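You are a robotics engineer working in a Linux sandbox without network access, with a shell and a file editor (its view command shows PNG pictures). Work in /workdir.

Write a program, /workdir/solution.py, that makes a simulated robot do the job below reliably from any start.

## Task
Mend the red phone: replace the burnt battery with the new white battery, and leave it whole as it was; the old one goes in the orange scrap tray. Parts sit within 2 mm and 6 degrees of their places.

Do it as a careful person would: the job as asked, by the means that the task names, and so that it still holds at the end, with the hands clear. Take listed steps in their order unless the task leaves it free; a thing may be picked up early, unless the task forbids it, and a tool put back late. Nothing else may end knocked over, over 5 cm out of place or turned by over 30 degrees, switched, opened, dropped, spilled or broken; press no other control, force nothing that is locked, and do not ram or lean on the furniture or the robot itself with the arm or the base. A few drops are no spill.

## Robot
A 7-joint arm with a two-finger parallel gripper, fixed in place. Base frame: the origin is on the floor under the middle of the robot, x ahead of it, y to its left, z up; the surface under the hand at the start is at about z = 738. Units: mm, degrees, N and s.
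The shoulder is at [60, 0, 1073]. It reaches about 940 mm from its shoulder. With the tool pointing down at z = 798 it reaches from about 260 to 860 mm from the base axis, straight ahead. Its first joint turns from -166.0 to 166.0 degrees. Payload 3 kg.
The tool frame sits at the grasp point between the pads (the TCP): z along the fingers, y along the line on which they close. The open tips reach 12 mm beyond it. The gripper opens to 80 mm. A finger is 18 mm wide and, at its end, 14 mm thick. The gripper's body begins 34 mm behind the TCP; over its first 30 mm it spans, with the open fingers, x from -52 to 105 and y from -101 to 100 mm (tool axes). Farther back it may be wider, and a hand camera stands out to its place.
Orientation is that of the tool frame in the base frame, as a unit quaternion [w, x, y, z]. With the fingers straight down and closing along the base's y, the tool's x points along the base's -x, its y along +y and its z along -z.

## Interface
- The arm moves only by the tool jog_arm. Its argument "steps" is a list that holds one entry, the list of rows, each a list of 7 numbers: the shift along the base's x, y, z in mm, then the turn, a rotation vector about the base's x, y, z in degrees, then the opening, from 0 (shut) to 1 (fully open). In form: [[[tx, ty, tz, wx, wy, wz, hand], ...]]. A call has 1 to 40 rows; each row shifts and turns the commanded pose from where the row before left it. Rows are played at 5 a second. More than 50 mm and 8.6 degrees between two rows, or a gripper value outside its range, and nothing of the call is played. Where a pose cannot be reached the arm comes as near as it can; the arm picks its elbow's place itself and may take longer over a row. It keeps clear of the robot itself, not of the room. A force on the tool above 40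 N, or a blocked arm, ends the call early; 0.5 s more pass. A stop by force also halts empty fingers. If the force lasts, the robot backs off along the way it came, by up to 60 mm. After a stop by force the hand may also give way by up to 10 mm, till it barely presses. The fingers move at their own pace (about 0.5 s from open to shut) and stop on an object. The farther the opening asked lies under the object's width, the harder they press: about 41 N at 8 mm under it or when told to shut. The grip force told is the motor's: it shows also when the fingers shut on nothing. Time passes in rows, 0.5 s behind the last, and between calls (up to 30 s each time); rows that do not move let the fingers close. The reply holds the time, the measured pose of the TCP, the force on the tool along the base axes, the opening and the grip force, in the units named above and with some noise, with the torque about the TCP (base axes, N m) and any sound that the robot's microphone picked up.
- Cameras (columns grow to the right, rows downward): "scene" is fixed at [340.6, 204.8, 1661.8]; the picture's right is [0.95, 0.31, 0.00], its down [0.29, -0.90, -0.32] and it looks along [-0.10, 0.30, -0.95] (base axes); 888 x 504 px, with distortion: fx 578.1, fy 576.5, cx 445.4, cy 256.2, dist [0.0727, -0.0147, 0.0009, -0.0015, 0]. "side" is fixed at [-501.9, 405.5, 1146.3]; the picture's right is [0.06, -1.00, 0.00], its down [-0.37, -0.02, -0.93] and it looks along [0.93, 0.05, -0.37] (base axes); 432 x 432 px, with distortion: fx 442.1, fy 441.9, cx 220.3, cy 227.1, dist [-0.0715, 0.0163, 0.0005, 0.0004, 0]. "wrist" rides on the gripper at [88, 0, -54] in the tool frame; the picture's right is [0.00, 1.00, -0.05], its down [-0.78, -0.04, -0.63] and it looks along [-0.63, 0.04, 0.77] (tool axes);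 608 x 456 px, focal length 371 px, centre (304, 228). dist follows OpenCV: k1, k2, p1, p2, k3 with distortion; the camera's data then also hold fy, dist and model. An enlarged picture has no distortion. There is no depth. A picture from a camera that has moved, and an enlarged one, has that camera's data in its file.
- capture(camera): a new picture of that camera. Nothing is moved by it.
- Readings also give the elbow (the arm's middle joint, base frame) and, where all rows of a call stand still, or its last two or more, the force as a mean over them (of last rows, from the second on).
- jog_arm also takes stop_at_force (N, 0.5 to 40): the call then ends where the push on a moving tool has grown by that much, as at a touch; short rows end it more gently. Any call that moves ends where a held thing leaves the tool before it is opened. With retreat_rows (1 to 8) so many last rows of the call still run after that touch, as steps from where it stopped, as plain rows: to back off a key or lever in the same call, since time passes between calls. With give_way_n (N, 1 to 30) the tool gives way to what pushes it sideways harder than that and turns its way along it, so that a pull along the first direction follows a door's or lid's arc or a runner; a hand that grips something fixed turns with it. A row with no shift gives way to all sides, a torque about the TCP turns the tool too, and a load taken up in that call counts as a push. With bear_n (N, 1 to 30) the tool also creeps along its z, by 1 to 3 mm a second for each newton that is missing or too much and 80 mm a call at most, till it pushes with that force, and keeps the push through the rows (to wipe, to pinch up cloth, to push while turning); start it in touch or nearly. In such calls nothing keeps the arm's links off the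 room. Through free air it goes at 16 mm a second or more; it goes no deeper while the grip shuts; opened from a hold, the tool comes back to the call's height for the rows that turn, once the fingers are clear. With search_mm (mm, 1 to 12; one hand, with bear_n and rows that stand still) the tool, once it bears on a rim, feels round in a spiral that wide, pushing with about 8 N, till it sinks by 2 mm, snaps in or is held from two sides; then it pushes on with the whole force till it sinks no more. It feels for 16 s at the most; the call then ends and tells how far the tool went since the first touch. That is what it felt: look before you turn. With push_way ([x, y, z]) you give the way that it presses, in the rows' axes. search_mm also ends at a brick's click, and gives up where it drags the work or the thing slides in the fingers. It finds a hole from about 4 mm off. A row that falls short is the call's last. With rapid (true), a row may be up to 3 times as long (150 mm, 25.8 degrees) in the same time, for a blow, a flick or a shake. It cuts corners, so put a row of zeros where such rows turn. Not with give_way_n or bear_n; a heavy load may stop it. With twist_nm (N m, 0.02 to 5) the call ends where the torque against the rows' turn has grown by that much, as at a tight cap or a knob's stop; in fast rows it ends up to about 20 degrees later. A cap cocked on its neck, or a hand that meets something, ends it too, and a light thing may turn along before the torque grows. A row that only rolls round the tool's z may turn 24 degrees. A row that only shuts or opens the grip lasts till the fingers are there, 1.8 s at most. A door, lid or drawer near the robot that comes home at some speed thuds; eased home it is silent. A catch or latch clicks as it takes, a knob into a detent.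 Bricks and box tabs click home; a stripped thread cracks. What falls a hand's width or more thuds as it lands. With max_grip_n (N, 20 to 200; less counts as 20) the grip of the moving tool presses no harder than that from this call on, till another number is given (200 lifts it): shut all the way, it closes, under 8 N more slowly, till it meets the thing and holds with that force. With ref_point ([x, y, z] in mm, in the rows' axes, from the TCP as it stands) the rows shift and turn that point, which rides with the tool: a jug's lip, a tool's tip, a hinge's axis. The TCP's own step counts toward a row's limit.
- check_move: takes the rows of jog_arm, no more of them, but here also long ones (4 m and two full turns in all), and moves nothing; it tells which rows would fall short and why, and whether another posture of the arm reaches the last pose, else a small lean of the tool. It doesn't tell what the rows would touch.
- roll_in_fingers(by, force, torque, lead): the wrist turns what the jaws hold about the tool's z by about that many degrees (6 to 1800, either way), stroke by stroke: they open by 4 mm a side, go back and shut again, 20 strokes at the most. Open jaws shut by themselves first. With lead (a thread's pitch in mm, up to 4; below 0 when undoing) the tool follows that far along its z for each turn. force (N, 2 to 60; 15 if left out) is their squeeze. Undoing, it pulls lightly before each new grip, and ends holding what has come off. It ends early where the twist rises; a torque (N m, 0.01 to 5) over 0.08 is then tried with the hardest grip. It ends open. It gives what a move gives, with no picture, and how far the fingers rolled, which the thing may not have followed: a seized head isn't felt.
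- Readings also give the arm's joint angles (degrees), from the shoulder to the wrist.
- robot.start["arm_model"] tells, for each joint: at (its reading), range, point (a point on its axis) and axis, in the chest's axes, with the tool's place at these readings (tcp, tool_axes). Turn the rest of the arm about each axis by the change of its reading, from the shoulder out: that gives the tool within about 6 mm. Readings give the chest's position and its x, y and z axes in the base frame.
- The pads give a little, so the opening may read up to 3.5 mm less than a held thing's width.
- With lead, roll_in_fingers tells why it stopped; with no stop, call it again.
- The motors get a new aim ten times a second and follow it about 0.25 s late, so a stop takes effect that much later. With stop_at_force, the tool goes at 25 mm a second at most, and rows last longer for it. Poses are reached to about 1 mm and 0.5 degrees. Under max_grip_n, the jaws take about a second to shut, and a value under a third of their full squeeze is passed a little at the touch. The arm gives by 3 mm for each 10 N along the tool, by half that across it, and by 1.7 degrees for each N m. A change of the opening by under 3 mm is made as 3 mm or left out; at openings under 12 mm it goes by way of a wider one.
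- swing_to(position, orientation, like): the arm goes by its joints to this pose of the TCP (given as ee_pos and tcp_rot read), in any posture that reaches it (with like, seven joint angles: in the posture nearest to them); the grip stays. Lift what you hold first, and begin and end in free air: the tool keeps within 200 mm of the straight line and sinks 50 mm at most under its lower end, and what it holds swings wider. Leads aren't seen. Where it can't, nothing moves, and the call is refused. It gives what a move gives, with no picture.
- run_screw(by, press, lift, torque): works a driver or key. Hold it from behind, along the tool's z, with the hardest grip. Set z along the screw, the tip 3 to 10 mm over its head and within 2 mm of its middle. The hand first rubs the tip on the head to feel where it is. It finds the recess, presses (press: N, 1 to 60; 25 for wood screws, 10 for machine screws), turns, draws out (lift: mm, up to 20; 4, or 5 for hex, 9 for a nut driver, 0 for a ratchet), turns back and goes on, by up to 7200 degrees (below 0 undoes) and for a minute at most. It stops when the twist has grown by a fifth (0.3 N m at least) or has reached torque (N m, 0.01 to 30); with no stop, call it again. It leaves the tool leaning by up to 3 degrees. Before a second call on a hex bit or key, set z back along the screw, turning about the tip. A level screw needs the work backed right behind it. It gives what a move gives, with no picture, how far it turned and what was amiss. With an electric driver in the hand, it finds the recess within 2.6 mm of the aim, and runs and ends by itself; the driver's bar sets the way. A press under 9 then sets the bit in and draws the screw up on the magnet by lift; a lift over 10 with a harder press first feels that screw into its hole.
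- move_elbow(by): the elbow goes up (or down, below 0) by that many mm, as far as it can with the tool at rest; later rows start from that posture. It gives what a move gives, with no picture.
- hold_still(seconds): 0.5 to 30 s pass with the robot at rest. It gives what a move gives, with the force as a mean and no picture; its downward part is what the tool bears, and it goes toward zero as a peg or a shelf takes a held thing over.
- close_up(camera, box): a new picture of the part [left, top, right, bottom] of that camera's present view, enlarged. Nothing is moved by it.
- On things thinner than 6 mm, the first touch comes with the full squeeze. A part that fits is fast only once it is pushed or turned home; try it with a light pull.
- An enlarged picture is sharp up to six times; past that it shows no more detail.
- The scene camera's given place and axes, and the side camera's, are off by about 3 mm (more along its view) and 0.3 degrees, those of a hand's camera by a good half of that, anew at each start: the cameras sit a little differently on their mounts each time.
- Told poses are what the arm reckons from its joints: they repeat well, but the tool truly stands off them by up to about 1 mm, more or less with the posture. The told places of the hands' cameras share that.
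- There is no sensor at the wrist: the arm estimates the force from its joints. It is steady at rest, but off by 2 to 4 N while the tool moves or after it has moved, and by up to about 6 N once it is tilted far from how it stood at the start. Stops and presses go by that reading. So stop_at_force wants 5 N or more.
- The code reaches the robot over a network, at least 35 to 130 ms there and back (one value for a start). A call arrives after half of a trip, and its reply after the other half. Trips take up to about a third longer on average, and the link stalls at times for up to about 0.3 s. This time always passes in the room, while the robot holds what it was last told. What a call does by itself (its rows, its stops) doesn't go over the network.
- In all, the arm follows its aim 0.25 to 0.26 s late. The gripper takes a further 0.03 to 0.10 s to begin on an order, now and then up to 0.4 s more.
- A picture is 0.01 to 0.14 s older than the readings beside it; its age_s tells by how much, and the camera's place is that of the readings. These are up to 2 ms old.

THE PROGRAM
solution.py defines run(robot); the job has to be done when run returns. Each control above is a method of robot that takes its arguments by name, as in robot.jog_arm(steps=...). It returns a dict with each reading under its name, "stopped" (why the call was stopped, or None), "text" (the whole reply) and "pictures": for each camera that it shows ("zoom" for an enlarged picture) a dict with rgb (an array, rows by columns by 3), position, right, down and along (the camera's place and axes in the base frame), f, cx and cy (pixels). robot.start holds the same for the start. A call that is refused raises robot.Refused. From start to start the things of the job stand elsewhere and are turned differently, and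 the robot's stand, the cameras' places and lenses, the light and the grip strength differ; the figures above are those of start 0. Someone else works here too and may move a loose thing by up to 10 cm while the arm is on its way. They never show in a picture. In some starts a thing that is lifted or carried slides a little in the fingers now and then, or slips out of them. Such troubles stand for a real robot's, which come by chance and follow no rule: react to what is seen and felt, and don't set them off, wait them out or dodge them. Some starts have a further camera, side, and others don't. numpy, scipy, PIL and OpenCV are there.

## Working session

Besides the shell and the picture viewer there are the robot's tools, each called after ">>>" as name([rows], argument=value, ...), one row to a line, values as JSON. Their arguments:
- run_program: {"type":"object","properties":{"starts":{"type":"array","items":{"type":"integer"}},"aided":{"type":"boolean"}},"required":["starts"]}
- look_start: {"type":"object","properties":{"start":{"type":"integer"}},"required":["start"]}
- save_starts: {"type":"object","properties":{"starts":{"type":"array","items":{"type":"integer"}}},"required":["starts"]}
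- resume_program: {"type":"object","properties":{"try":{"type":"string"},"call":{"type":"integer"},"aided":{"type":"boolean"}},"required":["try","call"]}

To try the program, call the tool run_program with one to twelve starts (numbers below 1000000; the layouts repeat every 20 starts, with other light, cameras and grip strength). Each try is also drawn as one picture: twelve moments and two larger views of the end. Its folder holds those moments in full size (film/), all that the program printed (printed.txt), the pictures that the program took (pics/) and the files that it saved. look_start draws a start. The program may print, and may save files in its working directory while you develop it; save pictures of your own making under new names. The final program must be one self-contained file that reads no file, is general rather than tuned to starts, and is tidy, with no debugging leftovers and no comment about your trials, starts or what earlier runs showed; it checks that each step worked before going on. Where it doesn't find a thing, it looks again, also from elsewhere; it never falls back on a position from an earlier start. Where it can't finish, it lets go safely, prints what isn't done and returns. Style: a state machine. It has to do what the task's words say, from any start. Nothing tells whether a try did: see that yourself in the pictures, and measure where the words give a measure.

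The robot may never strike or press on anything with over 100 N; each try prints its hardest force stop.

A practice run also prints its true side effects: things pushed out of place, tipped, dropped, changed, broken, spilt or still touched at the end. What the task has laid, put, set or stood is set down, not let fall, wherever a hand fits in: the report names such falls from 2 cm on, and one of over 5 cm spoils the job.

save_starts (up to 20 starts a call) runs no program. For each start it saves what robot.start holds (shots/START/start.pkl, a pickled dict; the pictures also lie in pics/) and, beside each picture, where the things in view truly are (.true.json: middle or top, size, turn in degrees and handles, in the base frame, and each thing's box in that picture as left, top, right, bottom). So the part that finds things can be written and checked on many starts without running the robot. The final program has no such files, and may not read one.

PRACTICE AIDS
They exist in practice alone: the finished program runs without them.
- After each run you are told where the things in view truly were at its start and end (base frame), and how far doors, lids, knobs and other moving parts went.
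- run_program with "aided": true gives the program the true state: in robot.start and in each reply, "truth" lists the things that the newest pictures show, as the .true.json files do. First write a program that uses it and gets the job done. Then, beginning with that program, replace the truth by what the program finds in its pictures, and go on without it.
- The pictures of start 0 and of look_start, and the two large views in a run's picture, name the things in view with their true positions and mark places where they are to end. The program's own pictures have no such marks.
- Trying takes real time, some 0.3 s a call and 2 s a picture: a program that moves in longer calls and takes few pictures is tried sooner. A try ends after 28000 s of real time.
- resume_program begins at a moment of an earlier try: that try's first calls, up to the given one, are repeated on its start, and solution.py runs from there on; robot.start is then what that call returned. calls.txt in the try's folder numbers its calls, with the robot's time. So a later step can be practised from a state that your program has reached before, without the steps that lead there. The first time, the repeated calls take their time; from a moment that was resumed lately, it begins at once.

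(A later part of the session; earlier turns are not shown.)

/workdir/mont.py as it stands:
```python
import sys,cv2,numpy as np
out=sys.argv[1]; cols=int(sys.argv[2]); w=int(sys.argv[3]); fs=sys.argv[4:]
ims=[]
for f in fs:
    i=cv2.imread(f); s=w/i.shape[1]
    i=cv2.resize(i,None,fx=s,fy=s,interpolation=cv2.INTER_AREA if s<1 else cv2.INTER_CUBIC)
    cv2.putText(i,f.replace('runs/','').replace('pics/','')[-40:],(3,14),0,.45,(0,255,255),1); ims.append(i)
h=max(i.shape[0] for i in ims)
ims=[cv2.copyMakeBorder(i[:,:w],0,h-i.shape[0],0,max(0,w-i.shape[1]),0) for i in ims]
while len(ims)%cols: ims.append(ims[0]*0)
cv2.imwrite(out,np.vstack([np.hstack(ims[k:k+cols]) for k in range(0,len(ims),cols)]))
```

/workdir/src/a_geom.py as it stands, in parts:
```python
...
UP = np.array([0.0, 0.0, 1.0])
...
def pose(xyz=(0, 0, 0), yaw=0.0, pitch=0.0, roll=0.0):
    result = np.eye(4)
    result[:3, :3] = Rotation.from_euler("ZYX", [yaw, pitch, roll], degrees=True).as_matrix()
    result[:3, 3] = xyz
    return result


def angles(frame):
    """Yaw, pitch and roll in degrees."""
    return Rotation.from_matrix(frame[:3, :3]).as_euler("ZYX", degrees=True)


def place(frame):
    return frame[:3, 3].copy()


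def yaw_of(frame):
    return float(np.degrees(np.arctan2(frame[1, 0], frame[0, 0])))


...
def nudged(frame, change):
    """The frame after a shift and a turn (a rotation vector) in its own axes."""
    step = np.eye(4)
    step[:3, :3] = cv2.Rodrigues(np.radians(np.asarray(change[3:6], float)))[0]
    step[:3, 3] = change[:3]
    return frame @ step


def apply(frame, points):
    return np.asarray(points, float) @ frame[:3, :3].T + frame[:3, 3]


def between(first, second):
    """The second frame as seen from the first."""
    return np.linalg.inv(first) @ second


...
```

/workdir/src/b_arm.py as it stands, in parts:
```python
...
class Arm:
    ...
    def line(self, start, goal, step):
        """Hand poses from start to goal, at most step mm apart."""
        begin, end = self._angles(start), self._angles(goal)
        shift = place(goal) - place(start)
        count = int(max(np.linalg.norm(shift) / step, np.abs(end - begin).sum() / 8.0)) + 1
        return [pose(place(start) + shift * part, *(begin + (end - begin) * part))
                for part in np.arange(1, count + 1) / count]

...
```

```bash
cd /workdir && cat > /tmp/t.py <<'E'
import pickle,glob,sys
exec(open('src/a_geom.py').read())
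np.set_printoptions(precision=1,suppress=True,linewidth=200)
s=pickle.load(open('shots/8/start.pkl','rb')); print(s['arm_model'])
for n in (21,28,33,39):
    f=glob.glob(f'runs/01[789]_start{n}/data.pkl')[0]
    D=pickle.load(open(f,'rb'))
    for d in D:
        t=d['truth']['red back cover']
        ph=pose(t['centre'][:2]+[t['foot_top_z'][1]],t['yaw']); r=between(ph,d['hand'])
        print(n,d['tag'],place(r),angles(r),np.array(d['joints']))
E
python3 /tmp/t.py; cat runs/018_start28/calls.txt; python3 mont.py /tmp/m.png 4 400 runs/018_start28/film/*.png
```

```text
{'at': [55.31, -11.98, 50.45, 128.54, 10.66, 59.6, 99.69], 'range': [[-164.0, 164.0], [-99.0, 99.0], [-164.0, 164.0], [6.0, 174.0], [-164.0, 164.0], [-33.0, 179.0], [-209.0, 119.0]], 'point': [[60.0, 0.0, 0.0], [60.0, 0.0, 0.0], [22.7, -53.9, 309.1], [-0.4, 24.5, 320.0], [-78.0, 388.9, 195.6], [-78.0, 388.9, 195.6], [-92.8, 475.6, 88.6]], 'axis': [[0.0, 0.0, 1.0], [-0.8222, 0.5692, 0.0], [-0.1181, -0.1706, 0.9782], [-0.9529, -0.2577, -0.16], [-0.145, 0.8502, -0.5061], [-0.9857, -0.1683, -0.0004], [0.0004, 0.0, -1.0]], 'slides': [False, False, False, False, False, False, False], 'tcp': [-92.8, 475.7, -11.4], 'tool_axes': [[-1.0, 0.0001, -0.0004], [0.0001, 1.0, 0.0], [0.0004, 0.0, -1.0]]}
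21 survey [-28.6   2.3 310.3] [81.7 27.9 -0. ] [ 64.8  57.2  21.3  26.5  -1.8 121.3  36.1]
21 c180 [ -4.3 -53.7  31.4] [172.7  -4.8   4.4] [ 45.6  37.4  29.6 112.1 -18.7  37.7 -49.5]
21 c90 [ -4.2 -21.9  45.8] [82.7 -4.7  4.5] [ 66.1  32.9   8.4 112.6  -5.7  28.6  32.9]
21 c0 [ -1.7 -52.4  30.8] [-7.6 -4.9  4.7] [ 99.9  34.7 -23.1 114.8  11.7  32.3 116.1]
21 bat [-175.8 -143.     7.1] [174.7  -4.9   4.5] [ 70.   40.5  23.  108.9 -14.6  33.9 -36.8]
21 tray [179.8 -88.   98.1] [82.6 -4.6  4.6] [ 51.2  12.1   7.  136.5   4.3  26.    9.5]
28 survey [-12.6 -10.9 312. ] [80.6 25.8  0.2] [ 63.7  56.8  -1.1  25.5  14.5 120.1  32.1]
28 c180 [ 12.2 -68.5  32.3] [171.3  -6.5   5.4] [ 57.4  34.5   9.5 110.9   4.9  36.7 -65.3]
28 c90 [ 12.2 -36.   47.7] [80.9 -6.6  5.4] [ 79.6  34.2 -12.5 112.1  17.6  26.9  18.3]
28 c0 [ 14.4 -67.1  32.7] [-9.  -6.7  5.3] [108.2  42.6 -39.7 111.5  29.2  37.2 106.4]
28 bat [-212.3 -157.    10.6] [155.2  -6.7   5.2] [ 80.7  42.1   8.  102.4   4.   31.9 -27.4]
28 tray [ 195.3 -220.   100.6] [81.2 -6.7  5.3] [ 64.1  -2.2 -10.8 158.1   9.6  16.3   7.6]
33 survey [ -2.4  27.1 316.6] [82.7 27.8  0.2] [ 56.3  51.8   7.4  32.6   4.4 121.9  22.1]
33 c180 [ 22.1 -29.5  37.7] [173.2  -4.6   4.3] [ 41.6  31.7  18.7 115.   -6.8  37.9 -69. ]
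33 c90 [22.8  2.5 53. ] [83.  -4.7  4.3] [ 61.4  29.8  -1.1 115.2   6.4  29.4  12.9]
33 c0 [ 24.8 -28.5  37.8] [-6.8 -4.7  4.2] [ 89.1  32.1 -26.7 118.8  15.3  30.9 100.9]
33 bat [-153.2 -139.    13.4] [154.1  -4.7   3.9] [ 61.6  29.4  17.8 125.7  -6.2  24.8 -30.4]
33 tray [ 178.4 -137.1  100.8] [83.3 -4.7  4.6] [ 40.3   4.5   4.6 145.8   9.5  25.1  -6. ]
39 survey [-24.9  55.  319.7] [89.8 32.9  0.1] [ 63.9  45.    9.9  44.4   5.1 121.9  22.5]
39 c180 [-0.1 -0.1 40.2] [179.9   0.3   0. ] [ 54.9  26.2  16.6 123.4 -14.   32.3 -60.2]
39 c90 [-0.6 30.2 55.1] [90.  -0.2  0.1] [ 71.1  26.8   0.1 117.6   0.1  35.5  19.2]
39 c0 [ 0.1  0.1 39.5] [-0.4  0.1 -0. ] [ 89.3  26.3 -16.6 123.4  13.9  32.  100.9]
39 bat [-159.3  -67.3   16.4] [-154.7    0.3   -0.2] [ 66.6  32.7  22.  118.5 -22.6  32.7 -62.5]
39 tray [176.7 -54.9 103.3] [90.   0.3 -0. ] [ 48.9   5.4   5.2 141.6  -0.8  33.2   2.7]
1 2.9 s jog_arm
2 2.9 s capture
3 7.6 s jog_arm
4 7.7 s capture
5 10.6 s jog_arm
6 10.7 s capture
7 13.7 s jog_arm
8 13.7 s capture
9 18.9 s jog_arm
10 18.9 s capture
11 23.0 s jog_arm
12 23.1 s capture
```

```bash
cd /workdir
cat > src/c_view.py <<'E'

# ------------------------------------------------------------------ seeing

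RED = np.array([1.0, -1.0, 0.0])        # weights on the logarithms of red, green and blue
WARM = np.array([1.0, 0.0, -1.0])
GREEN = np.array([-0.7, 1.0, -0.3])
LIGHT = np.array([0.34, 0.33, 0.33])


def grid(half, step):
    """Points that cover a rectangle of a frame's x-y plane, as rows of y."""
    x, y = np.meshgrid(*(np.arange(-int(h / step), int(h / step) + 1) * step for h in half))
    return np.dstack([x, y, np.zeros_like(x)])


def corners(low, high):
    return np.array(np.meshgrid(*zip(low, high))).reshape(3, -1).T


class View:
    """A picture with its camera; tells the colour seen at places in the room."""

    def __init__(self, picture):
        self.colour = np.log(picture["rgb"].astype(np.float32) + 12)
        self.clear = np.ones(self.colour.shape[:2], np.uint8)
        self.camera = pose(picture["position"])
        self.camera[:3, :3] = np.transpose([picture[axis] for axis in ("right", "down", "along")])
        self.focal = np.array([picture["f"], picture.get("fy", picture["f"])])
        self.middle = np.array([picture["cx"], picture["cy"]]) - 0.5
        self.distortion = picture.get("dist", np.zeros(5))

    def project(self, points, camera=None):
        local = apply(np.linalg.inv(self.camera if camera is None else camera), points)
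        x, y = np.moveaxis(np.clip(local[..., :2] / np.maximum(local[..., 2:], 1), -1.2, 1.2), -1, 0)
        k1, k2, p1, p2, k3 = self.distortion
        r2 = x * x + y * y
        gain = 1 + r2 * (k1 + r2 * (k2 + r2 * k3))
        bent = np.stack([x * gain + 2 * p1 * x * y + p2 * (r2 + 2 * x * x),
                         y * gain + 2 * p2 * x * y + p1 * (r2 + 2 * y * y)], -1)
        return bent * self.focal + self.middle

    def hide(self, points):
        """Leaves out the part of the picture that these points enclose."""
        hull = cv2.convexHull(np.round(self.project(points)).astype(np.int32))
        cv2.fillConvexPoly(self.clear, hull, 0)

    def read(self, pixels):
        """The colours at a table of pixels, and which of them are in view."""
        pixels = pixels.astype(np.float32)
        return (cv2.remap(self.colour, pixels, None, cv2.INTER_LINEAR, None, cv2.BORDER_REPLICATE),
                cv2.remap(self.clear, pixels, None, cv2.INTER_NEAREST) > 0)

    def plan(self, frame, half, step):
        """The frame's x-y plane as if seen from straight above."""
        return self.read(self.project(apply(frame, grid(half, step))))

    def hide_fingers(self, hand, width):
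        for side in (-1, 1):
            tip = corners((-11, width / 2 - 1.5, -1.5), (11, width / 2 + 16, 22))
            shank = corners((-12, width / 2 + 2, 20), (12, width / 2 + 20, 20))
            root = corners((-14, width / 2, 48), (14, width / 2 + 30, 48))
            for points in (tip, np.vstack([shank, root])):
                self.hide(apply(hand, points * (1, side, 1)))

E
cat > dev.py <<'E'
import pickle,glob,sys,time
exec(''.join(open(f).read() for f in sorted(glob.glob('/workdir/src/[a-y]*.py'))))
np.set_printoptions(precision=1,suppress=True,linewidth=200)
def load(pat):
    out={}
    for f in sorted(glob.glob(f'/workdir/runs/{pat}/data.pkl')):
        out[f.split('/')[-2]]=pickle.load(open(f,'rb'))
    return out
def TP(t): return pose(t['centre'][:2]+[t['foot_top_z'][1]],t['yaw'])
def V(d):
    v=View(d['pic']); v.hide_fingers(d['hand'],d['width']); return v
def bgr(c): return np.ascontiguousarray(np.clip(np.exp(c)-12,0,255).astype(np.uint8)[...,::-1])
def mont(ims,cols,w,out='/tmp/m.png',labels=None):
    L=[]
    for k,i in enumerate(ims):
        s=w/i.shape[1]; i=cv2.resize(i,(w,int(i.shape[0]*s)),interpolation=cv2.INTER_AREA if s<1 else cv2.INTER_CUBIC)
        if labels: cv2.putText(i,str(labels[k]),(3,14),0,.45,(0,255,255),1)
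        L.append(i)
    h=max(i.shape[0] for i in L); L=[cv2.copyMakeBorder(i,0,h-i.shape[0],0,0,0) for i in L]
    while len(L)%cols: L.append(L[0]*0)
    cv2.imwrite(out,np.vstack([np.hstack(L[k:k+cols]) for k in range(0,len(L),cols)]))
E
cat > /tmp/t.py <<'E'
from dev import *
R=load('01[789]*'); ims=[]
for n in list(R)[:12:2]:
    d=R[n][4]; v=V(d); i=bgr(v.colour)
    cs,_=cv2.findContours(1-v.clear,cv2.RETR_LIST,cv2.CHAIN_APPROX_NONE); cv2.drawContours(i,cs,-1,(0,255,255),1); ims.append(i[200:])
mont(ims,3,500)
E
PYTHONPATH=. python3 /tmp/t.py
```

```text
Traceback (most recent call last):
  File "/tmp/t.py", line 1, in <module>
    from dev import *
  File "/workdir/dev.py", line 2, in <module>
    exec(''.join(open(f).read() for f in sorted(glob.glob('/workdir/src/[a-y]*.py'))))
    ~~~~^^^^^^^^^^^^^^^^^^^^^^^^^^^^^^^^^^^^^^^^^^^^^^^^^^^^^^^^^^^^^^^^^^^^^^^^^^^^^^
  File "<string>", line 10, in <module>
ModuleNotFoundError: No module named 'cv2'
```

View /tmp/m.png

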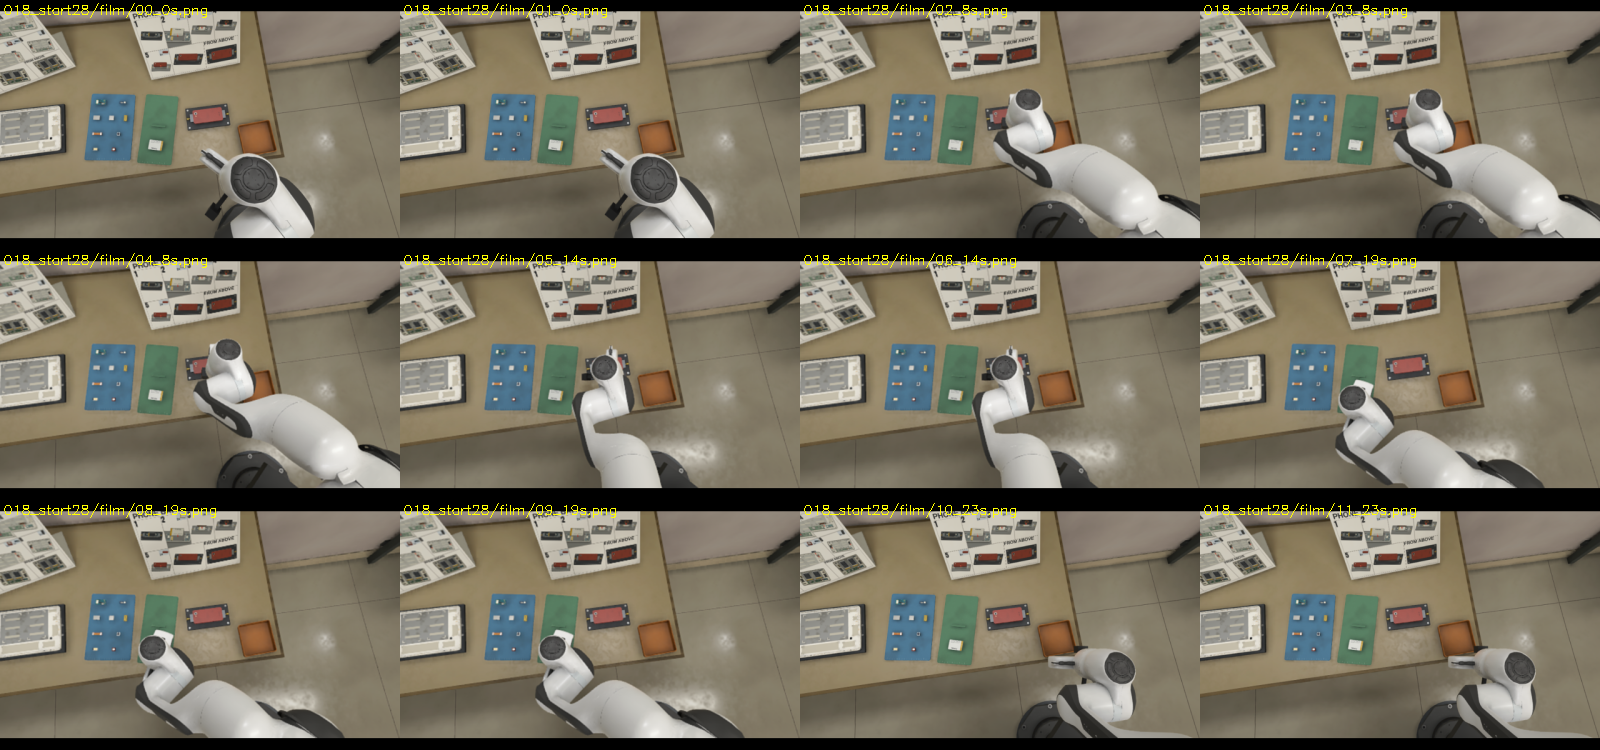

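```bash
cd /workdir && cp /tmp/t.py t.py && python3 t.py
```

```text
(no output)
```

View /tmp/m.png

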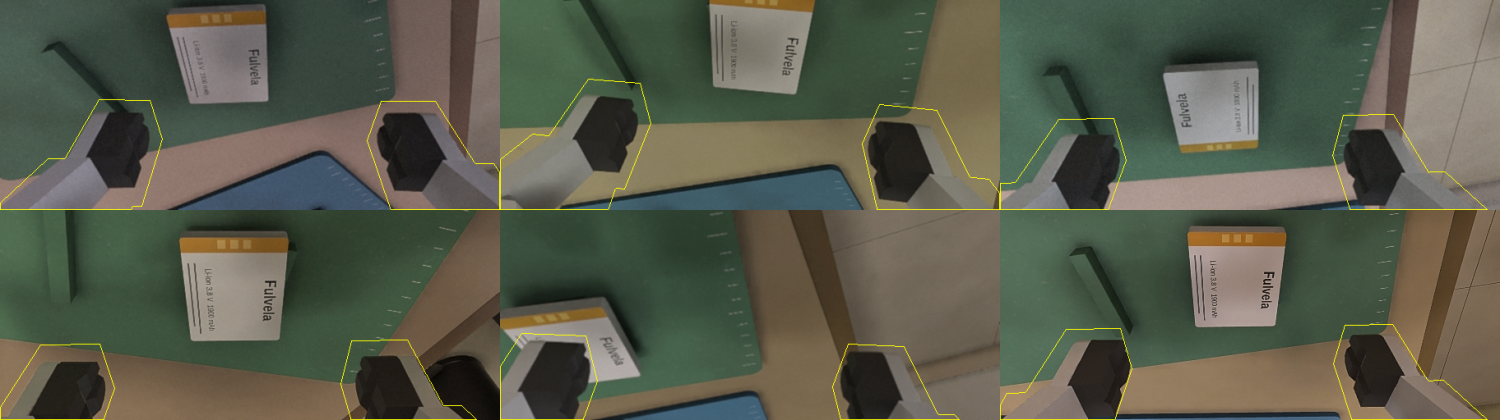

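```bash
cd /workdir && cat > t.py <<'E'
from dev import *
R=load('01[789]*'); ims=[]
def bare(view,frame,half=(330,240),step=1.5):
    colour,seen=view.plan(frame,half,step)
    smooth=cv2.GaussianBlur(colour,None,1.2)
    # local contrast against the median
    grad=np.hypot(cv2.Sobel(smooth,-1,1,0),cv2.Sobel(smooth,-1,0,1)).max(2)/8
    return colour,seen,grad
for n in list(R)[:20]:
    d=R[n][0]; v=V(d); ph=TP(d['truth']['red back cover'])@pose((0,0,-32))
    c,s,g=bare(v,ph)
    med=np.median(g[s]); thr=max(0.014,2.6*med); print(n,round(med,4),end=' ')
    i=bgr(c); i[g>thr]=(255,0,255); i[~s]=0; ims.append(i[::-1])
mont(ims,5,400)
E
python3 t.py
```

```text
017_start20 0.0076 018_start21 0.0059 018_start22 0.0061 018_start23 0.0074 018_start24 0.0074 018_start25 0.008 018_start26 0.0064 018_start27 0.0081 018_start28 0.006 018_start29 0.0099 018_start30 0.0067 019_start31 0.0062 019_start32 0.0071 019_start33 0.0051 019_start34 0.0067 019_start35 0.006 019_start36 0.0058 019_start37 0.0066 019_start38 0.006 019_start39 0.007 
```

View /tmp/m.png

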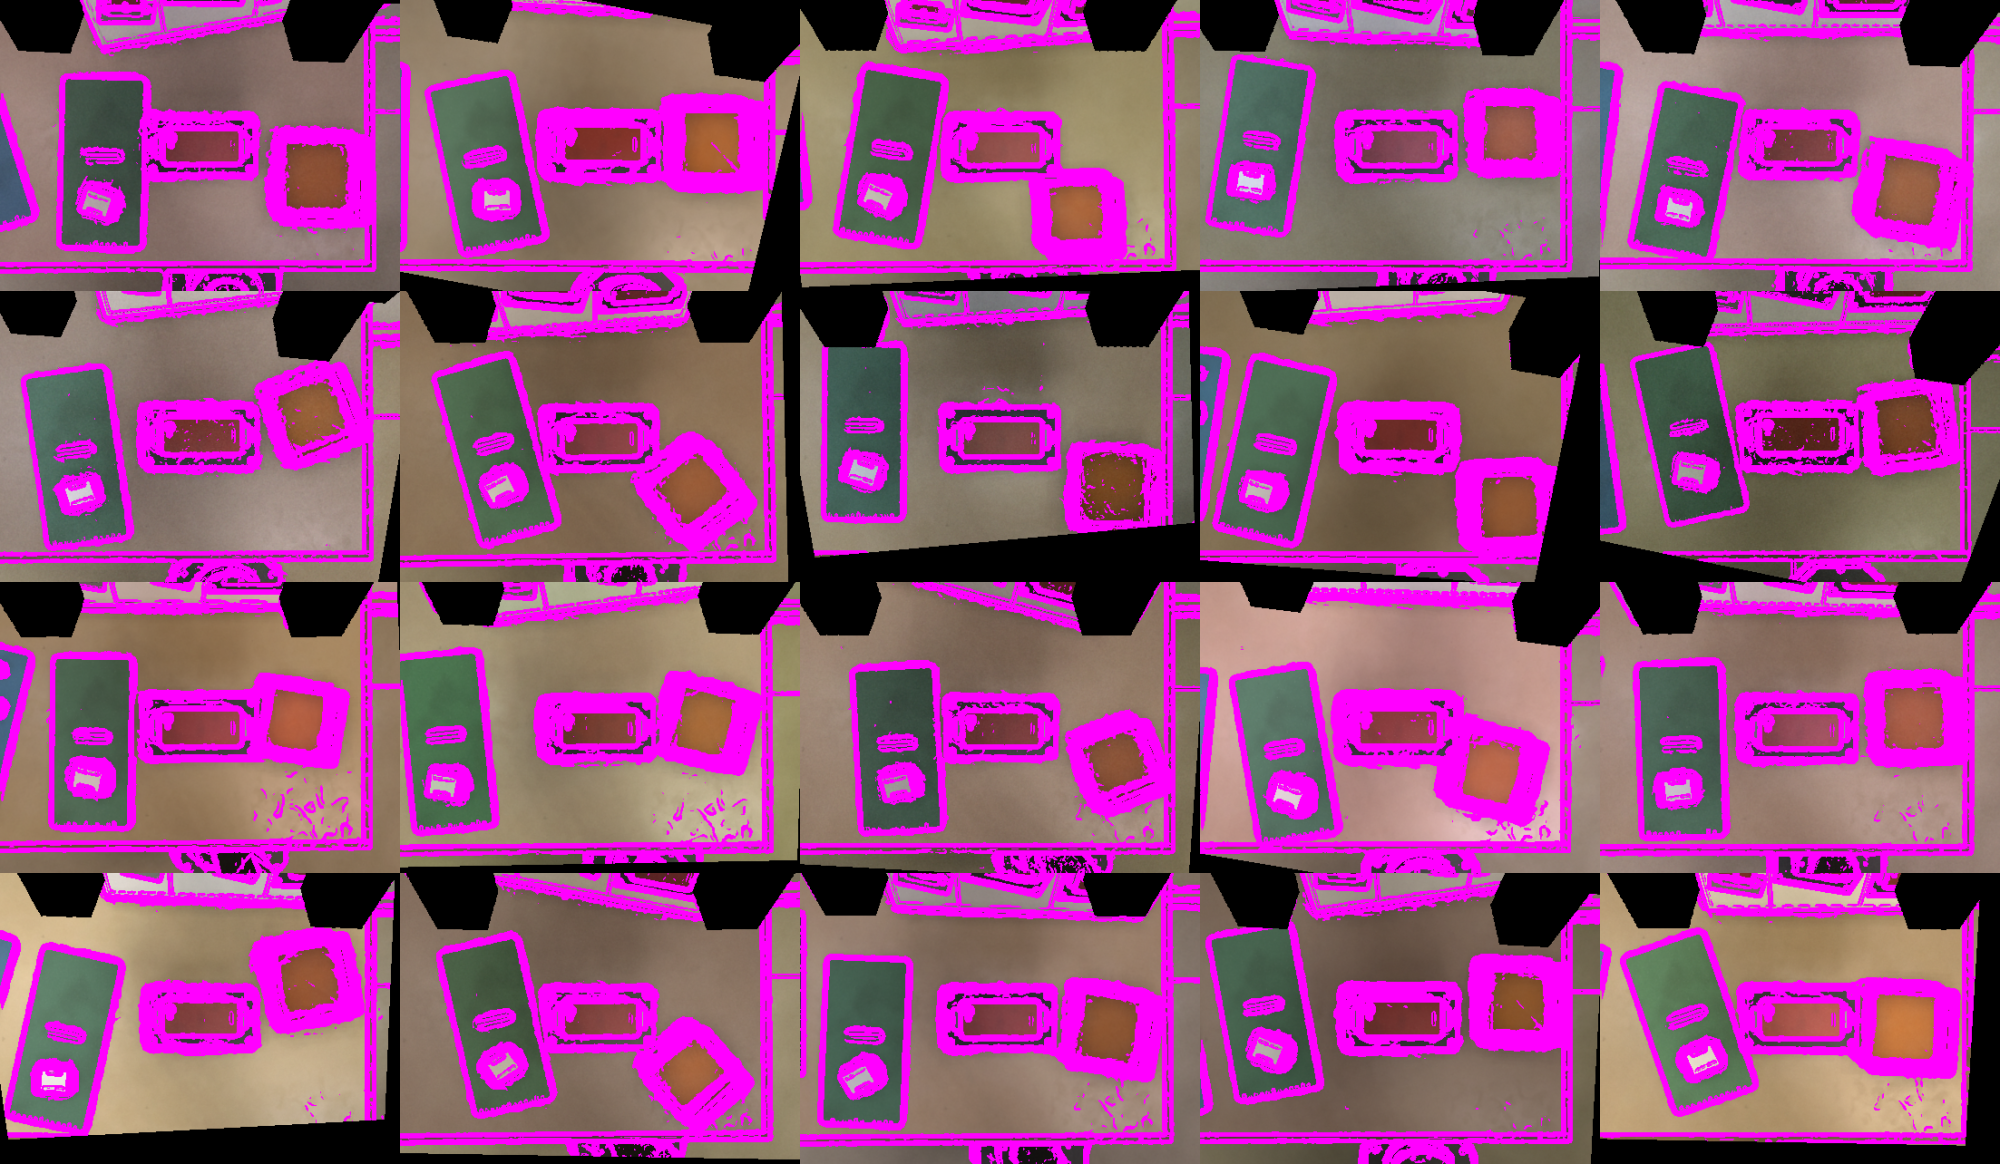

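```bash
cd /workdir && for r in 008 014 015; do echo "== $r"; sed -n '/^def run/,$p' runs/${r}_start0/solution.py | cut -c1-220; cut -c1-170 runs/${r}_start0/printed.txt | head -40; done
```

```text
== 008
def run(robot):
    a=A(robot); a.g=22/80
    c=np.array([275,556,0.]); u,v=ax(-39); R=orient(-39); a.p=c+Z*785; a.R=R
    m=np.array([130,639,0.]); mu,mv=ax(-40)
    c=c+u*37.5
    a.go(c+Z*785,g=19/80)
    a.go(c+Z*779.3)
    r=a.go(g=0,max_grip_n=30,tag='grip',still=2)
    a.zoom('wrist',c+Z*768,40)
    a.zoom('side',c+Z*768,60)
    if r['gripper_width']>14: return
    for i in range(10):
        r=a.go(a.p+Z*1,tag='lift',still=2)
        if r['ee_pos'][2]>783: break
    a.go(a.p+Z*30,stop_at_force=8)
    a.zoom('side',c-u*38+Z*795,100)
    a.zoom('wrist',a.p-u*30-Z*11,130)
    a.truth()
go 67.1 [304.0, 531.7, 784.9] F [-0.9, 0.9, -1.3] M [-0.21, -0.3, -0.01] w 18.6 0.2  [] cmd [304.14 532.4  785.  ]
go 67.9 [304.5, 532.0, 778.9] F [-0.4, -0.2, 0.5] M [-0.11, -0.35, 0.09] w 18.6 0.1  [] cmd [304.14 532.4  779.3 ]
grip 69.2 [304.7, 532.2, 779.3] F [-0.5, -0.3, 0.3] M [-0.13, -0.42, 0.05] w 12.0 23.9  [] cmd [304.14 532.4  779.3 ]
lift 70.6 [304.7, 532.2, 779.4] F [-0.7, -0.1, -2.2] M [-0.13, -0.43, 0.04] w 12.0 23.6  [] cmd [304.14 532.4  780.3 ]
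lift 71.8 [304.6, 532.3, 779.6] F [-0.6, 0.0, -5.5] M [-0.13, -0.41, 0.03] w 12.0 23.9  [] cmd [304.14 532.4  781.3 ]
lift 73.0 [304.6, 532.0, 782.6] F [-1.2, 0.2, -0.4] M [-0.12, -0.35, -0.09] w 12.0 24.1  ['heard: pop'] cmd [304.14 532.4  782.3 ]
lift 74.1 [304.5, 532.2, 783.6] F [-1.1, 0.1, -0.3] M [-0.08, -0.35, -0.22] w 12.0 23.7  [] cmd [304.14 532.4  783.3 ]
go 75.9 [304.2, 532.1, 813.7] F [0.2, -0.8, -0.6] M [0.08, -0.3, -0.11] w 12.0 23.9  [] cmd [304.14 532.4  813.3 ]
   T white battery [88.0, 589.0, 751.0] 123.0 0 [748.0, 753.0]
   T orange ribbon link [274.0, 556.0, 802.0] -39.0 1 [799.0, 804.0]
   T black inner cover [156.0, 669.0, 746.0] -39.0 0 [742.0, 749.0]
   T red back cover [201.0, 723.0, 747.0] -39.0 0 [742.0, 752.0]
   T burnt battery [275.0, 556.0, 765.0] -39.0 0 [762.0, 767.0]
== 014
def run(robot):
    a=A(robot); a.g=0
    c=np.array([275,556,0.]); u,v=ax(-39); R=orient(-39);  a.R=R
    a.p=c+u*37.5+Z*771.5
    a.go(a.p+Z*10)
    a.go(g=19/80)
    a.go(c+Z*800)
    for i in range(3): a.go(still=4)
    a.zoom('wrist',c+Z*768,130)
    a.zoom('side',c+Z*770,100)
    a.truth()
    a.go(c+Z*790,g=0)
    a.toz(782,783)
    for i in range(8): a.go(a.p-Z*1.,tag='press',still=2)
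    a.go(c+Z*800)
    a.zoom('side',c+Z*770,100)
    a.truth()
go 253.2 [304.7, 532.7, 779.0] F [0.4, -0.7, 3.7] M [-0.09, -0.08, -0.03] w 12.0 24.6  [] cmd [304.14 532.4  781.5 ]
go 254.2 [304.5, 532.9, 778.1] F [0.6, 0.7, 0.8] M [-0.02, -0.14, 0.0] w 19.0 0.0  [] cmd [304.14 532.4  781.5 ]
go 255.2 [299.1, 537.7, 791.7] F [0.6, -0.4, -0.1] M [0.15, -0.1, 0.07] w 19.0 0.0 stopped in row 2: the force on the tool passed its ['stops so far: 1, the hardest at 48
go 256.8 [299.8, 537.6, 791.7] F [0.6, 0.0, 0.0] M [0.02, -0.1, 0.06] w 19.0 0.0  ['stops so far: 1, the hardest at 48 N'] cmd [299.1 537.7 791.7]
go 258.4 [299.8, 537.6, 791.7] F [0.7, 0.0, 0.0] M [0.0, -0.1, 0.06] w 19.0 0.2  ['stops so far: 1, the hardest at 48 N'] cmd [299.1 537.7 791.7]
go 259.9 [299.8, 537.6, 791.7] F [0.7, 0.0, -0.1] M [0.01, -0.1, 0.07] w 19.0 0.1  ['stops so far: 1, the hardest at 48 N'] cmd [299.1 537.7 791.7]
   T white battery [275.0, 556.0, 765.0] -39.0 0 [762.0, 767.0]
   T orange ribbon link [275.0, 556.0, 768.0] -37.0 0 [767.0, 770.0]
   T black inner cover [156.0, 670.0, 746.0] -39.0 0 [742.0, 749.0]
   T red back cover [201.0, 723.0, 747.0] -39.0 0 [742.0, 752.0]
   T burnt battery [391.0, 400.0, 744.0] -38.0 0 [742.0, 747.0]
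go 261.4 [275.9, 556.0, 789.9] F [0.7, -0.3, -0.4] M [0.09, -0.02, -0.09] w 0.0 8.3  ['stops so far: 1, the hardest at 48 N'] cmd [275. 556. 790.]
toz 262.2 [275.6, 556.1, 787.6] F [0.5, -0.2, 0.0] M [0.08, -0.1, 0.05] w 0.0 8.7  ['stops so far: 1, the hardest at 48 N'] cmd [275.  556.  787.6]
toz 263.0 [275.8, 556.0, 785.6] F [0.0, 0.2, 0.3] M [0.0, -0.12, 0.07] w 0.0 8.6  ['stops so far: 1, the hardest at 48 N'] cmd [275.  556.  785.2]
toz 263.7 [275.7, 556.1, 783.4] F [0.0, 0.7, 0.4] M [-0.04, -0.11, 0.1] w 0.0 8.2  ['stops so far: 1, the hardest at 48 N'] cmd [275.  556.  782.8]
toz 264.5 [275.6, 556.2, 782.5] F [-0.2, 0.4, 0.9] M [0.03, -0.16, 0.13] w 0.0 8.2  ['stops so far: 1, the hardest at 48 N'] cmd [275.   556.   782.08]
press 265.6 [275.6, 556.2, 782.3] F [-0.1, 0.6, 2.8] M [0.01, -0.16, 0.13] w 0.0 8.6  ['stops so far: 1, the hardest at 48 N'] cmd [275.   556.   781.08]
press 266.8 [275.6, 556.3, 782.2] F [-0.5, -0.3, 5.0] M [0.02, -0.13, 0.14] w 0.0 8.4  ['stops so far: 1, the hardest at 48 N'] cmd [275.   556.   780.08]
press 268.0 [275.6, 556.5, 782.1] F [-0.8, -1.4, 7.2] M [0.02, -0.11, 0.13] w 0.0 8.4  ['stops so far: 1, the hardest at 48 N'] cmd [275.   556.   779.08]
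press 269.1 [275.5, 556.3, 781.4] F [-1.1, -2.4, 8.8] M [0.03, -0.14, 0.12] w 0.0 8.2  ['heard: snap', 'stops so far: 1, the hardest at 48 N'] cmd [275.   556.   778.08]
press 270.3 [275.5, 556.3, 781.3] F [-1.3, -2.7, 9.5] M [0.03, -0.15, 0.12] w 0.0 8.3  ['stops so far: 1, the hardest at 48 N'] cmd [275.   556.   777.08]
press 271.5 [275.7, 556.2, 781.2] F [-1.3, -4.2, 11.2] M [0.06, -0.09, 0.15] w 0.0 9.1  ['stops so far: 1, the hardest at 48 N'] cmd [275.   556.   776.08]
press 272.6 [275.7, 556.3, 781.2] F [-1.2, -3.8, 11.9] M [0.08, -0.1, 0.16] w 0.0 8.2  ['stops so far: 1, the hardest at 48 N'] cmd [275.   556.   775.08]
press 273.8 [275.8, 556.3, 781.2] F [-1.7, -4.9, 14.3] M [0.06, -0.09, 0.18] w 0.0 8.6  ['stops so far: 1, the hardest at 48 N'] cmd [275.   556.   774.08]
go 274.5 [275.1, 555.3, 800.2] F [0.4, 0.6, -1.3] M [-0.03, -0.11, -0.03] w 0.0 8.3  ['stops so far: 1, the hardest at 48 N'] cmd [275. 556. 800.]
   T white battery [275.0, 556.0, 765.0] -39.0 0 [762.0, 767.0]
   T orange ribbon link [275.0, 556.0, 767.0] -38.0 0 [765.0, 768.0]
   T black inner cover [156.0, 670.0, 746.0] -39.0 0 [742.0, 749.0]
   T red back cover [201.0, 723.0, 747.0] -39.0 0 [742.0, 752.0]
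   T burnt battery [391.0, 400.0, 744.0] -38.0 0 [742.0, 747.0]
== 015
def run(robot):
    a=A(robot); a.g=0
    c=np.array([272,558,0.]); u,v=ax(-39); R=orient(-39);  a.R=R
    for k,zp,w,off in (([156,670,0],756.5,54,u*1.5),([201,723,0],756.3,68,v*1.5)):
        k=np.array(k,float)
        a.quiet=True
        a.go(k+Z*800,g=w/80)
        a.go(k+Z*zp,stop_at_force=6)
        a.quiet=False
        a.go(g=0,max_grip_n=30,tag='grip',still=2)
        a.quiet=True
        a.go(k+Z*810)
        a.go(c+off+Z*810)
        a.go(c+off+Z*786)
        for i in range(13):
            r=a.go(a.p-Z*1.5,tag='press',still=2); e=r['ee_pos']-c; print(np.array([e@u,e@v,e[2]]),r['force'],r.get('heard'))
        a.zoom('side',c+Z*765,130)
        a.go(a.p+Z*9)
        a.go(g=(w+6)/80)
        a.go(a.p+Z*40)
        a.zoom('side',c+Z*765,130)
    a.truth()
grip 280.3 [156.4, 670.7, 761.2] F [1.5, 0.9, -0.3] M [-0.13, -0.02, -0.04] w 45.4 25.1  [] cmd [156.2 671.3 761.2]
[  1.1  -0.4 784.7] [-0.1, -0.6, 0.8] None
[  0.95  -0.38 783.2 ] [0.0, -0.7, 0.9] None
[  1.03  -0.32 781.3 ] [0.0, -0.5, 1.0] None
[  1.03  -0.32 781.2 ] [-0.1, -0.9, 3.2] None
[  1.11  -0.26 781.1 ] [-0.9, -2.8, 7.7] None
[  1.11  -0.26 781.  ] [-1.4, -3.8, 9.8] None
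[  1.13  -0.12 781.  ] [-2.2, -5.6, 14.4] None
[  1.13  -0.12 780.9 ] [-2.5, -6.5, 16.6] None
[  1.14   0.02 780.9 ] [-3.4, -8.4, 21.1] None
[  1.15   0.16 780.9 ] [-3.9, -9.4, 23.3] None
[  1.09   0.24 780.8 ] [-4.1, -10.2, 25.7] None
[  1.11   0.38 780.8 ] [-4.8, -12.4, 29.9] None
[  1.11   0.38 780.8 ] [-5.5, -13.3, 32.3] None
grip 308.2 [200.4, 723.5, 755.9] F [0.4, 0.4, -1.2] M [0.02, -0.13, 0.09] w 54.3 27.4  [] cmd [201.  723.  756.3]
[ -0.11   2.36 784.1 ] [-0.5, 0.0, -0.4] None
[ -0.25   2.37 782.9 ] [-0.2, -0.1, -0.4] None
[ -0.12   2.22 781.4 ] [-0.3, -0.1, -0.5] None
[ -0.42   2.11 780.  ] [-0.1, -0.1, -0.1] None
[ -0.38   1.11 777.4 ] [-1.8, -2.6, -0.6] None
[ -0.3    1.17 775.9 ] [-1.9, -3.4, -0.2] None
[ -0.29   1.31 775.6 ] [-2.4, -4.9, 3.3] None
[ -0.15   1.3  775.5 ] [-3.1, -3.9, 5.2] None
[ -0.35   1.39 775.5 ] [-3.3, -6.4, 7.9] None
[ -0.27   1.45 775.4 ] [-4.0, -6.1, 11.8] None
[ -0.29   1.31 775.6 ] [-3.0, -6.1, 13.4] None
[ -0.33   0.25 774.7 ] [-4.8, -11.4, 17.2] snap
[ -0.33   0.25 774.7 ] [-5.0, -11.9, 19.5] None
   T white battery [275.0, 556.0, 765.0] -39.0 0 [762.0, 767.0]
   T orange ribbon link [275.0, 556.0, 767.0] -38.0 0 [765.0, 768.0]
   T black inner cover [155.0, 667.0, 746.0] -40.0 0 [742.0, 749.0]
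   T red back cover [272.0, 558.0, 766.0] -39.0 0 [761.0, 771.0]
   T burnt battery [391.0, 400.0, 744.0] -38.0 0 [742.0, 747.0]
   T white headphone jack [-135.0, 739.0, 752.0] -21.0 0 [749.0, 755.0]
```

```bash
cd /workdir && cat > src/d_fit.py <<'E'

@dataclass
class Patch:
    """A rounded rectangle or a disc on a thing's top that stands out by its colour."""
    cue: np.ndarray             # weighted so that a clear contrast comes to 1
    half: tuple
    corner: float
    middle: tuple = (0.0, 0.0)
    wall: float = 0.0           # the depth of side walls of the same colour

    def outline(self, per_side):
        """Points on the border and their outward normals, side after side."""
        along = np.tile(np.linspace(-1, 1, 2 * per_side + 1)[1::2], 4)
        turn = np.radians(np.repeat([0, 90, 180, 270], per_side))
        if self.corner >= max(self.half):
            turn += along * np.pi / 4
        normals = np.column_stack([np.cos(turn), np.sin(turn), 0 * turn])
        half = np.append(self.half, 0)
        sideways = np.cross(UP, normals) * along[:, None] * (half - self.corner)
        return np.append(self.middle, 0) + normals * half + sideways, normals

    def seen_outline(self, per_side, frame, scale, eye):
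        """The outline as an eye sees it: at the foot of the walls that face the eye."""
        points, normals = self.outline(per_side)
        facing = ((apply(np.linalg.inv(frame), eye) - scale * points) * normals).sum(1) > 0
        return points - np.outer(facing * self.wall, UP), normals


def spot(view, patches, scale, around, half, step, slack, turns):
    """Where in a plane the patches show best: (score, frame) pairs, the best first."""
    margin = int((scale * max(np.hypot(*np.add(patch.half, np.abs(patch.middle)))
                              for patch in patches) + slack) / step) + 2
    colour, seen = view.plan(around, np.add(half, margin * step), step)
    colour = cv2.GaussianBlur(colour, None, max(0.7, 0.3 * slack / step))
    rows, columns = np.subtract(seen.shape, 2 * margin)
    cues = [np.where(seen, colour @ patch.cue, np.nan).astype(np.float32) for patch in patches]

    def shifted(cue, point):
        left, top = np.round(point[:2] / step).astype(int) + margin
        return cue[top:top + rows, left:left + columns]

    scores = []
    for turn in turns:
        sides = []
        for patch, cue in zip(patches, cues):
            points, normals = (apply(pose(yaw=turn), part) for part in patch.outline(4))
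            inward = min(slack, 0.7 * min(patch.half))
            contrast = np.array([shifted(cue, scale * point - inward * normal)
                                 - shifted(cue, scale * point + slack * normal)
                                 for point, normal in zip(points, normals)])
            contrast = np.where(np.isnan(contrast), np.float32(UNSEEN), np.clip(contrast, -0.5, 1))
            sides.extend(contrast.reshape(4, 4, rows, columns).mean(1))
        scores.append(0.75 * np.mean(sides, 0) + 0.25 * np.min(sides, 0))
    scores = np.array(scores)
    ranking = scores + ndimage.gaussian_filter(scores, (0.8, slack / step, slack / step), mode="nearest")
    points, found = grid(half, step), []
    for _ in range(4):
        turn, row, column = np.unravel_index(ranking.argmax(), ranking.shape)
        found.append((float(scores[turn, row, column]), around @ pose(points[row, column], turns[turn])))
        ranking[:, np.linalg.norm(points - points[row, column], axis=2) < 30] = -9
    return found


UNSEEN = 0.4    # what a hidden piece of an outline counts, between no contrast (0) and a clear one (1)


def trace(view, camera, patch, frame, scale, reach):
    """Finds a patch's border near where it should be.

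    Gives the points that were found, their pixels and their normals in the
    picture, and the share of the border in view that was found.
    """
    points, normals = patch.seen_outline(12, frame, scale, place(camera))
    middle = view.project(apply(frame, scale * points), camera)
    along = view.project(apply(frame, scale * points + np.cross(UP, normals)), camera) - middle
    along /= np.linalg.norm(along, axis=1, keepdims=True) + 1e-9
    across = along[:, ::-1] * (-1, 1)
    per_mm = ((view.project(apply(frame, scale * points + normals), camera) - middle) * across).sum(1)
    window = np.maximum(reach * per_mm, 2.0)
    offsets = np.arange(-min(window.max(), 60) - 4, min(window.max(), 60) + 4, 0.25)
    lines = middle[:, None] + offsets[:, None] * across[:, None]
    colours, seen = zip(*(view.read(lines + shift * along[:, None]) for shift in range(-3, 4)))
    colours, seen = np.mean(colours, 0), np.all(seen, 0)
    drop = -ndimage.gaussian_filter1d(colours @ patch.cue, 5, order=1, mode="nearest") * 18
    rating = drop * seen * np.clip(1 - 0.5 * (offsets / window[:, None]) ** 2, 0, 1)
    rating *= np.abs(offsets) <= window[:, None]
    best, each = rating.argmax(1), np.arange(len(points))
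    slope = ndimage.gaussian_filter1d(np.exp(colours), 2, axis=1, order=1, mode="nearest")
    weight = np.maximum((slope * slope[each, best][:, None]).sum(2), 0) ** 2
    weight *= np.abs(offsets - offsets[best, None]) < 2.6
    offset = (weight * offsets).sum(1) / (weight.sum(1) + 1e-9)
    in_view = (seen | (np.abs(offsets) > 3)).all(1)
    good = in_view & (rating[each, best] > 0.3)
    pixels = middle + offset[:, None] * across
    return points[good], pixels[good], across[good], int(in_view.sum())


@dataclass
class Fit:
    frame: np.ndarray
    scale: float
    camera_error: np.ndarray
    support: float      # the share of the outline in view that agrees
    in_view: float      # the share of the outline that is in view


def fit(views, patches, frame, scale, play, reaches, scale_play=0.0, camera_play=(0,) * 6):
    """Fits the patches' borders to the views; each play tells how far a guess may be off."""
    plays = np.concatenate([play, [scale_play], camera_play])
    free = plays > 0

    def unpack(values):
        change = np.zeros(13)
        change[free] = values * plays[free]
        return nudged(frame, change[:6]), scale + change[6], change[7:]

    def misses(values):
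        now, size, error = unpack(values)
        return np.concatenate([
            ((view.project(apply(now, size * points), nudged(view.camera, error)) - pixels) * across).sum(1)
            for view, (points, pixels, across, _) in borders])

    def residuals(values):
        miss = misses(values)
        return np.append(2 * spread * np.sign(miss) * np.sqrt(np.log1p((miss / spread) ** 2)), values)

    solution = np.zeros(free.sum())
    for reach in reaches:
        guess, guessed_scale, camera_error = unpack(solution)
        borders = [(view, trace(view, nudged(view.camera, camera_error), patch, guess, guessed_scale, reach))
                   for view in views for patch in patches]
        spread = 0.7 * reach
        solution = least_squares(residuals, solution, max_nfev=30).x
    in_view = sum(border[3] for _, border in borders)
    agreeing = np.sum(np.abs(misses(solution)) < 2.0)
    return Fit(*unpack(solution), agreeing / max(in_view, 1), in_view / (48 * len(borders)))

E
cat >> dev.py <<'E'
def draw(v,patches,frame,scale,err=np.zeros(6),img=None,k=1,col=(0,255,255)):
    i=cv2.resize(bgr(v.colour),None,fx=k,fy=k,interpolation=cv2.INTER_CUBIC) if img is None else img
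    cam=nudged(v.camera,err)
    for p in patches:
        pts,_=p.seen_outline(8,frame,scale,place(cam))
        for x,y in (v.project(apply(frame,scale*pts),cam)+.5)*k-.5: cv2.circle(i,(int(round(x)),int(round(y))),1,col,-1)
    return i
E
cat > t.py <<'E'
from dev import *
np.set_printoptions(precision=2)
R=load('01[789]*'); ims=[]
P=[Patch(RED/0.3,(61,28.1),10,wall=10.6)]
for n in list(R):
    D=R[n]; t=D[3]['truth']['red back cover']; ph=TP(t)
    vs=[V(d) for d in D[:4]]
    f=fit(vs,P,ph,1.0,(5,5,0.01,0,0,3),(5,3,1.5,1),0.05,(1.5,1.5,2.5,.2,.2,.2))
    r=between(ph,f.frame)
    print(n[-2:],place(r),round(yaw_of(r),2),t['size'][0],round(f.scale*122,2),f.camera_error,round(f.support,2),round(f.in_view,2))
    v=vs[3]; v.camera=nudged(v.camera,f.camera_error)
    if abs(between(ph,D[3]['hand'])[1,3])<5: ims.append(v.plan(f.frame,(70*f.scale+.01,35*f.scale+.01),0.125*f.scale)[0])
i=bgr(np.mean(ims,0))
for x in range(-70,71,10): cv2.line(i,(560+8*x,0),(560+8*x,12),(0,255,255)); cv2.putText(i,str(x),(552+8*x,25),0,.4,(0,255,255))
for x in range(-30,31,10): cv2.line(i,(0,280+8*x),(12,280+8*x),(0,255,255)); cv2.putText(i,str(x),(14,284+8*x),0,.4,(0,255,255))
cv2.imwrite('/tmp/m.png',i)
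E
time python3 t.py
```

```text
20 [-0.82  0.18 -0.  ] 0.63 119.0 116.94 [ 0.02  1.58  5.69  0.01  0.25 -0.2 ] 0.94 1.0
21 [-0.56  0.04 -0.  ] -0.07 124.0 124.06 [ 0.8   1.94  2.23  0.17  0.12 -0.18] 0.97 0.87
22 [0.38 0.07 0.  ] 0.31 121.0 120.17 [ 1.34 -1.21  2.05 -0.39  0.09  0.3 ] 1.0 1.0
23 [-0.49  0.01 -0.  ] -0.1 124.0 123.48 [-1.82  1.09  0.7  -0.07 -0.01 -0.  ] 1.0 1.0
24 [ 0.11 -0.16 -0.  ] 0.01 121.0 120.75 [-1.2   0.19  0.69  0.15 -0.   -0.44] 0.99 1.0
25 [-0.8  -0.14  0.  ] 0.76 124.0 123.99 [-0.21  2.78  0.85  0.21  0.1  -0.32] 1.0 0.96
26 [0.16 0.24 0.  ] 0.71 120.0 119.62 [-0.56 -0.15  3.24 -0.4  -0.03 -0.01] 1.0 1.0
27 [-0.53  0.09 -0.  ] -0.55 126.0 125.04 [ 1.49  1.69 -0.96 -0.03 -0.13  0.48] 0.99 0.97
28 [ 0.48 -0.14 -0.  ] -0.18 120.0 118.89 [ 0.15  2.02 -0.26 -0.01 -0.16  0.07] 0.98 0.78
29 [1.04 0.18 0.  ] 0.16 126.0 126.71 [-1.69  0.54 -1.58 -0.13 -0.11 -0.06] 1.0 0.75
30 [0.2  0.03 0.  ] 0.39 127.0 127.48 [-2.02  0.48 -1.53  0.14  0.18  0.05] 1.0 1.0
31 [-0.46 -0.4   0.  ] 0.23 119.0 119.59 [-1.88  0.58  2.91 -0.04 -0.1   0.22] 1.0 1.0
32 [-0.58 -0.01  0.  ] -0.12 119.0 118.72 [ 1.8   0.13  3.87 -0.13 -0.03  0.18] 0.99 1.0
33 [-1.03 -1.22  0.  ] -0.16 127.0 127.18 [-1.51  1.26 -0.09  0.1  -0.04  0.17] 1.0 0.94
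34 [-0.6  -0.04 -0.  ] 0.13 123.0 123.18 [-0.2   2.25  4.89 -0.06 -0.14 -0.21] 0.99 1.0
35 [-1.08 -0.57 -0.  ] -0.34 118.0 118.31 [ 0.74 -0.32  3.78  0.11  0.16  0.34] 0.99 0.94
36 [ 0.22  0.1  -0.  ] 0.4 119.0 118.77 [-0.22  0.73 -2.27  0.11 -0.17  0.05] 0.99 1.0
37 [ 0.18 -0.1  -0.  ] 0.2 121.0 120.3 [-1.42  1.11  3.43  0.02 -0.07  0.08] 1.0 1.0
38 [ 0.18  0.2  -0.  ] -0.16 126.0 126.07 [ 0.45  1.8  -2.02  0.06 -0.    0.13] 1.0 0.97
39 [-0.09 -0.03  0.  ] -0.27 126.0 126.9 [-0.61  0.51  0.75 -0.01  0.04  0.13] 1.0 1.0
real	0m3.660s
user	0m3.375s
sys	0m0.408s
```

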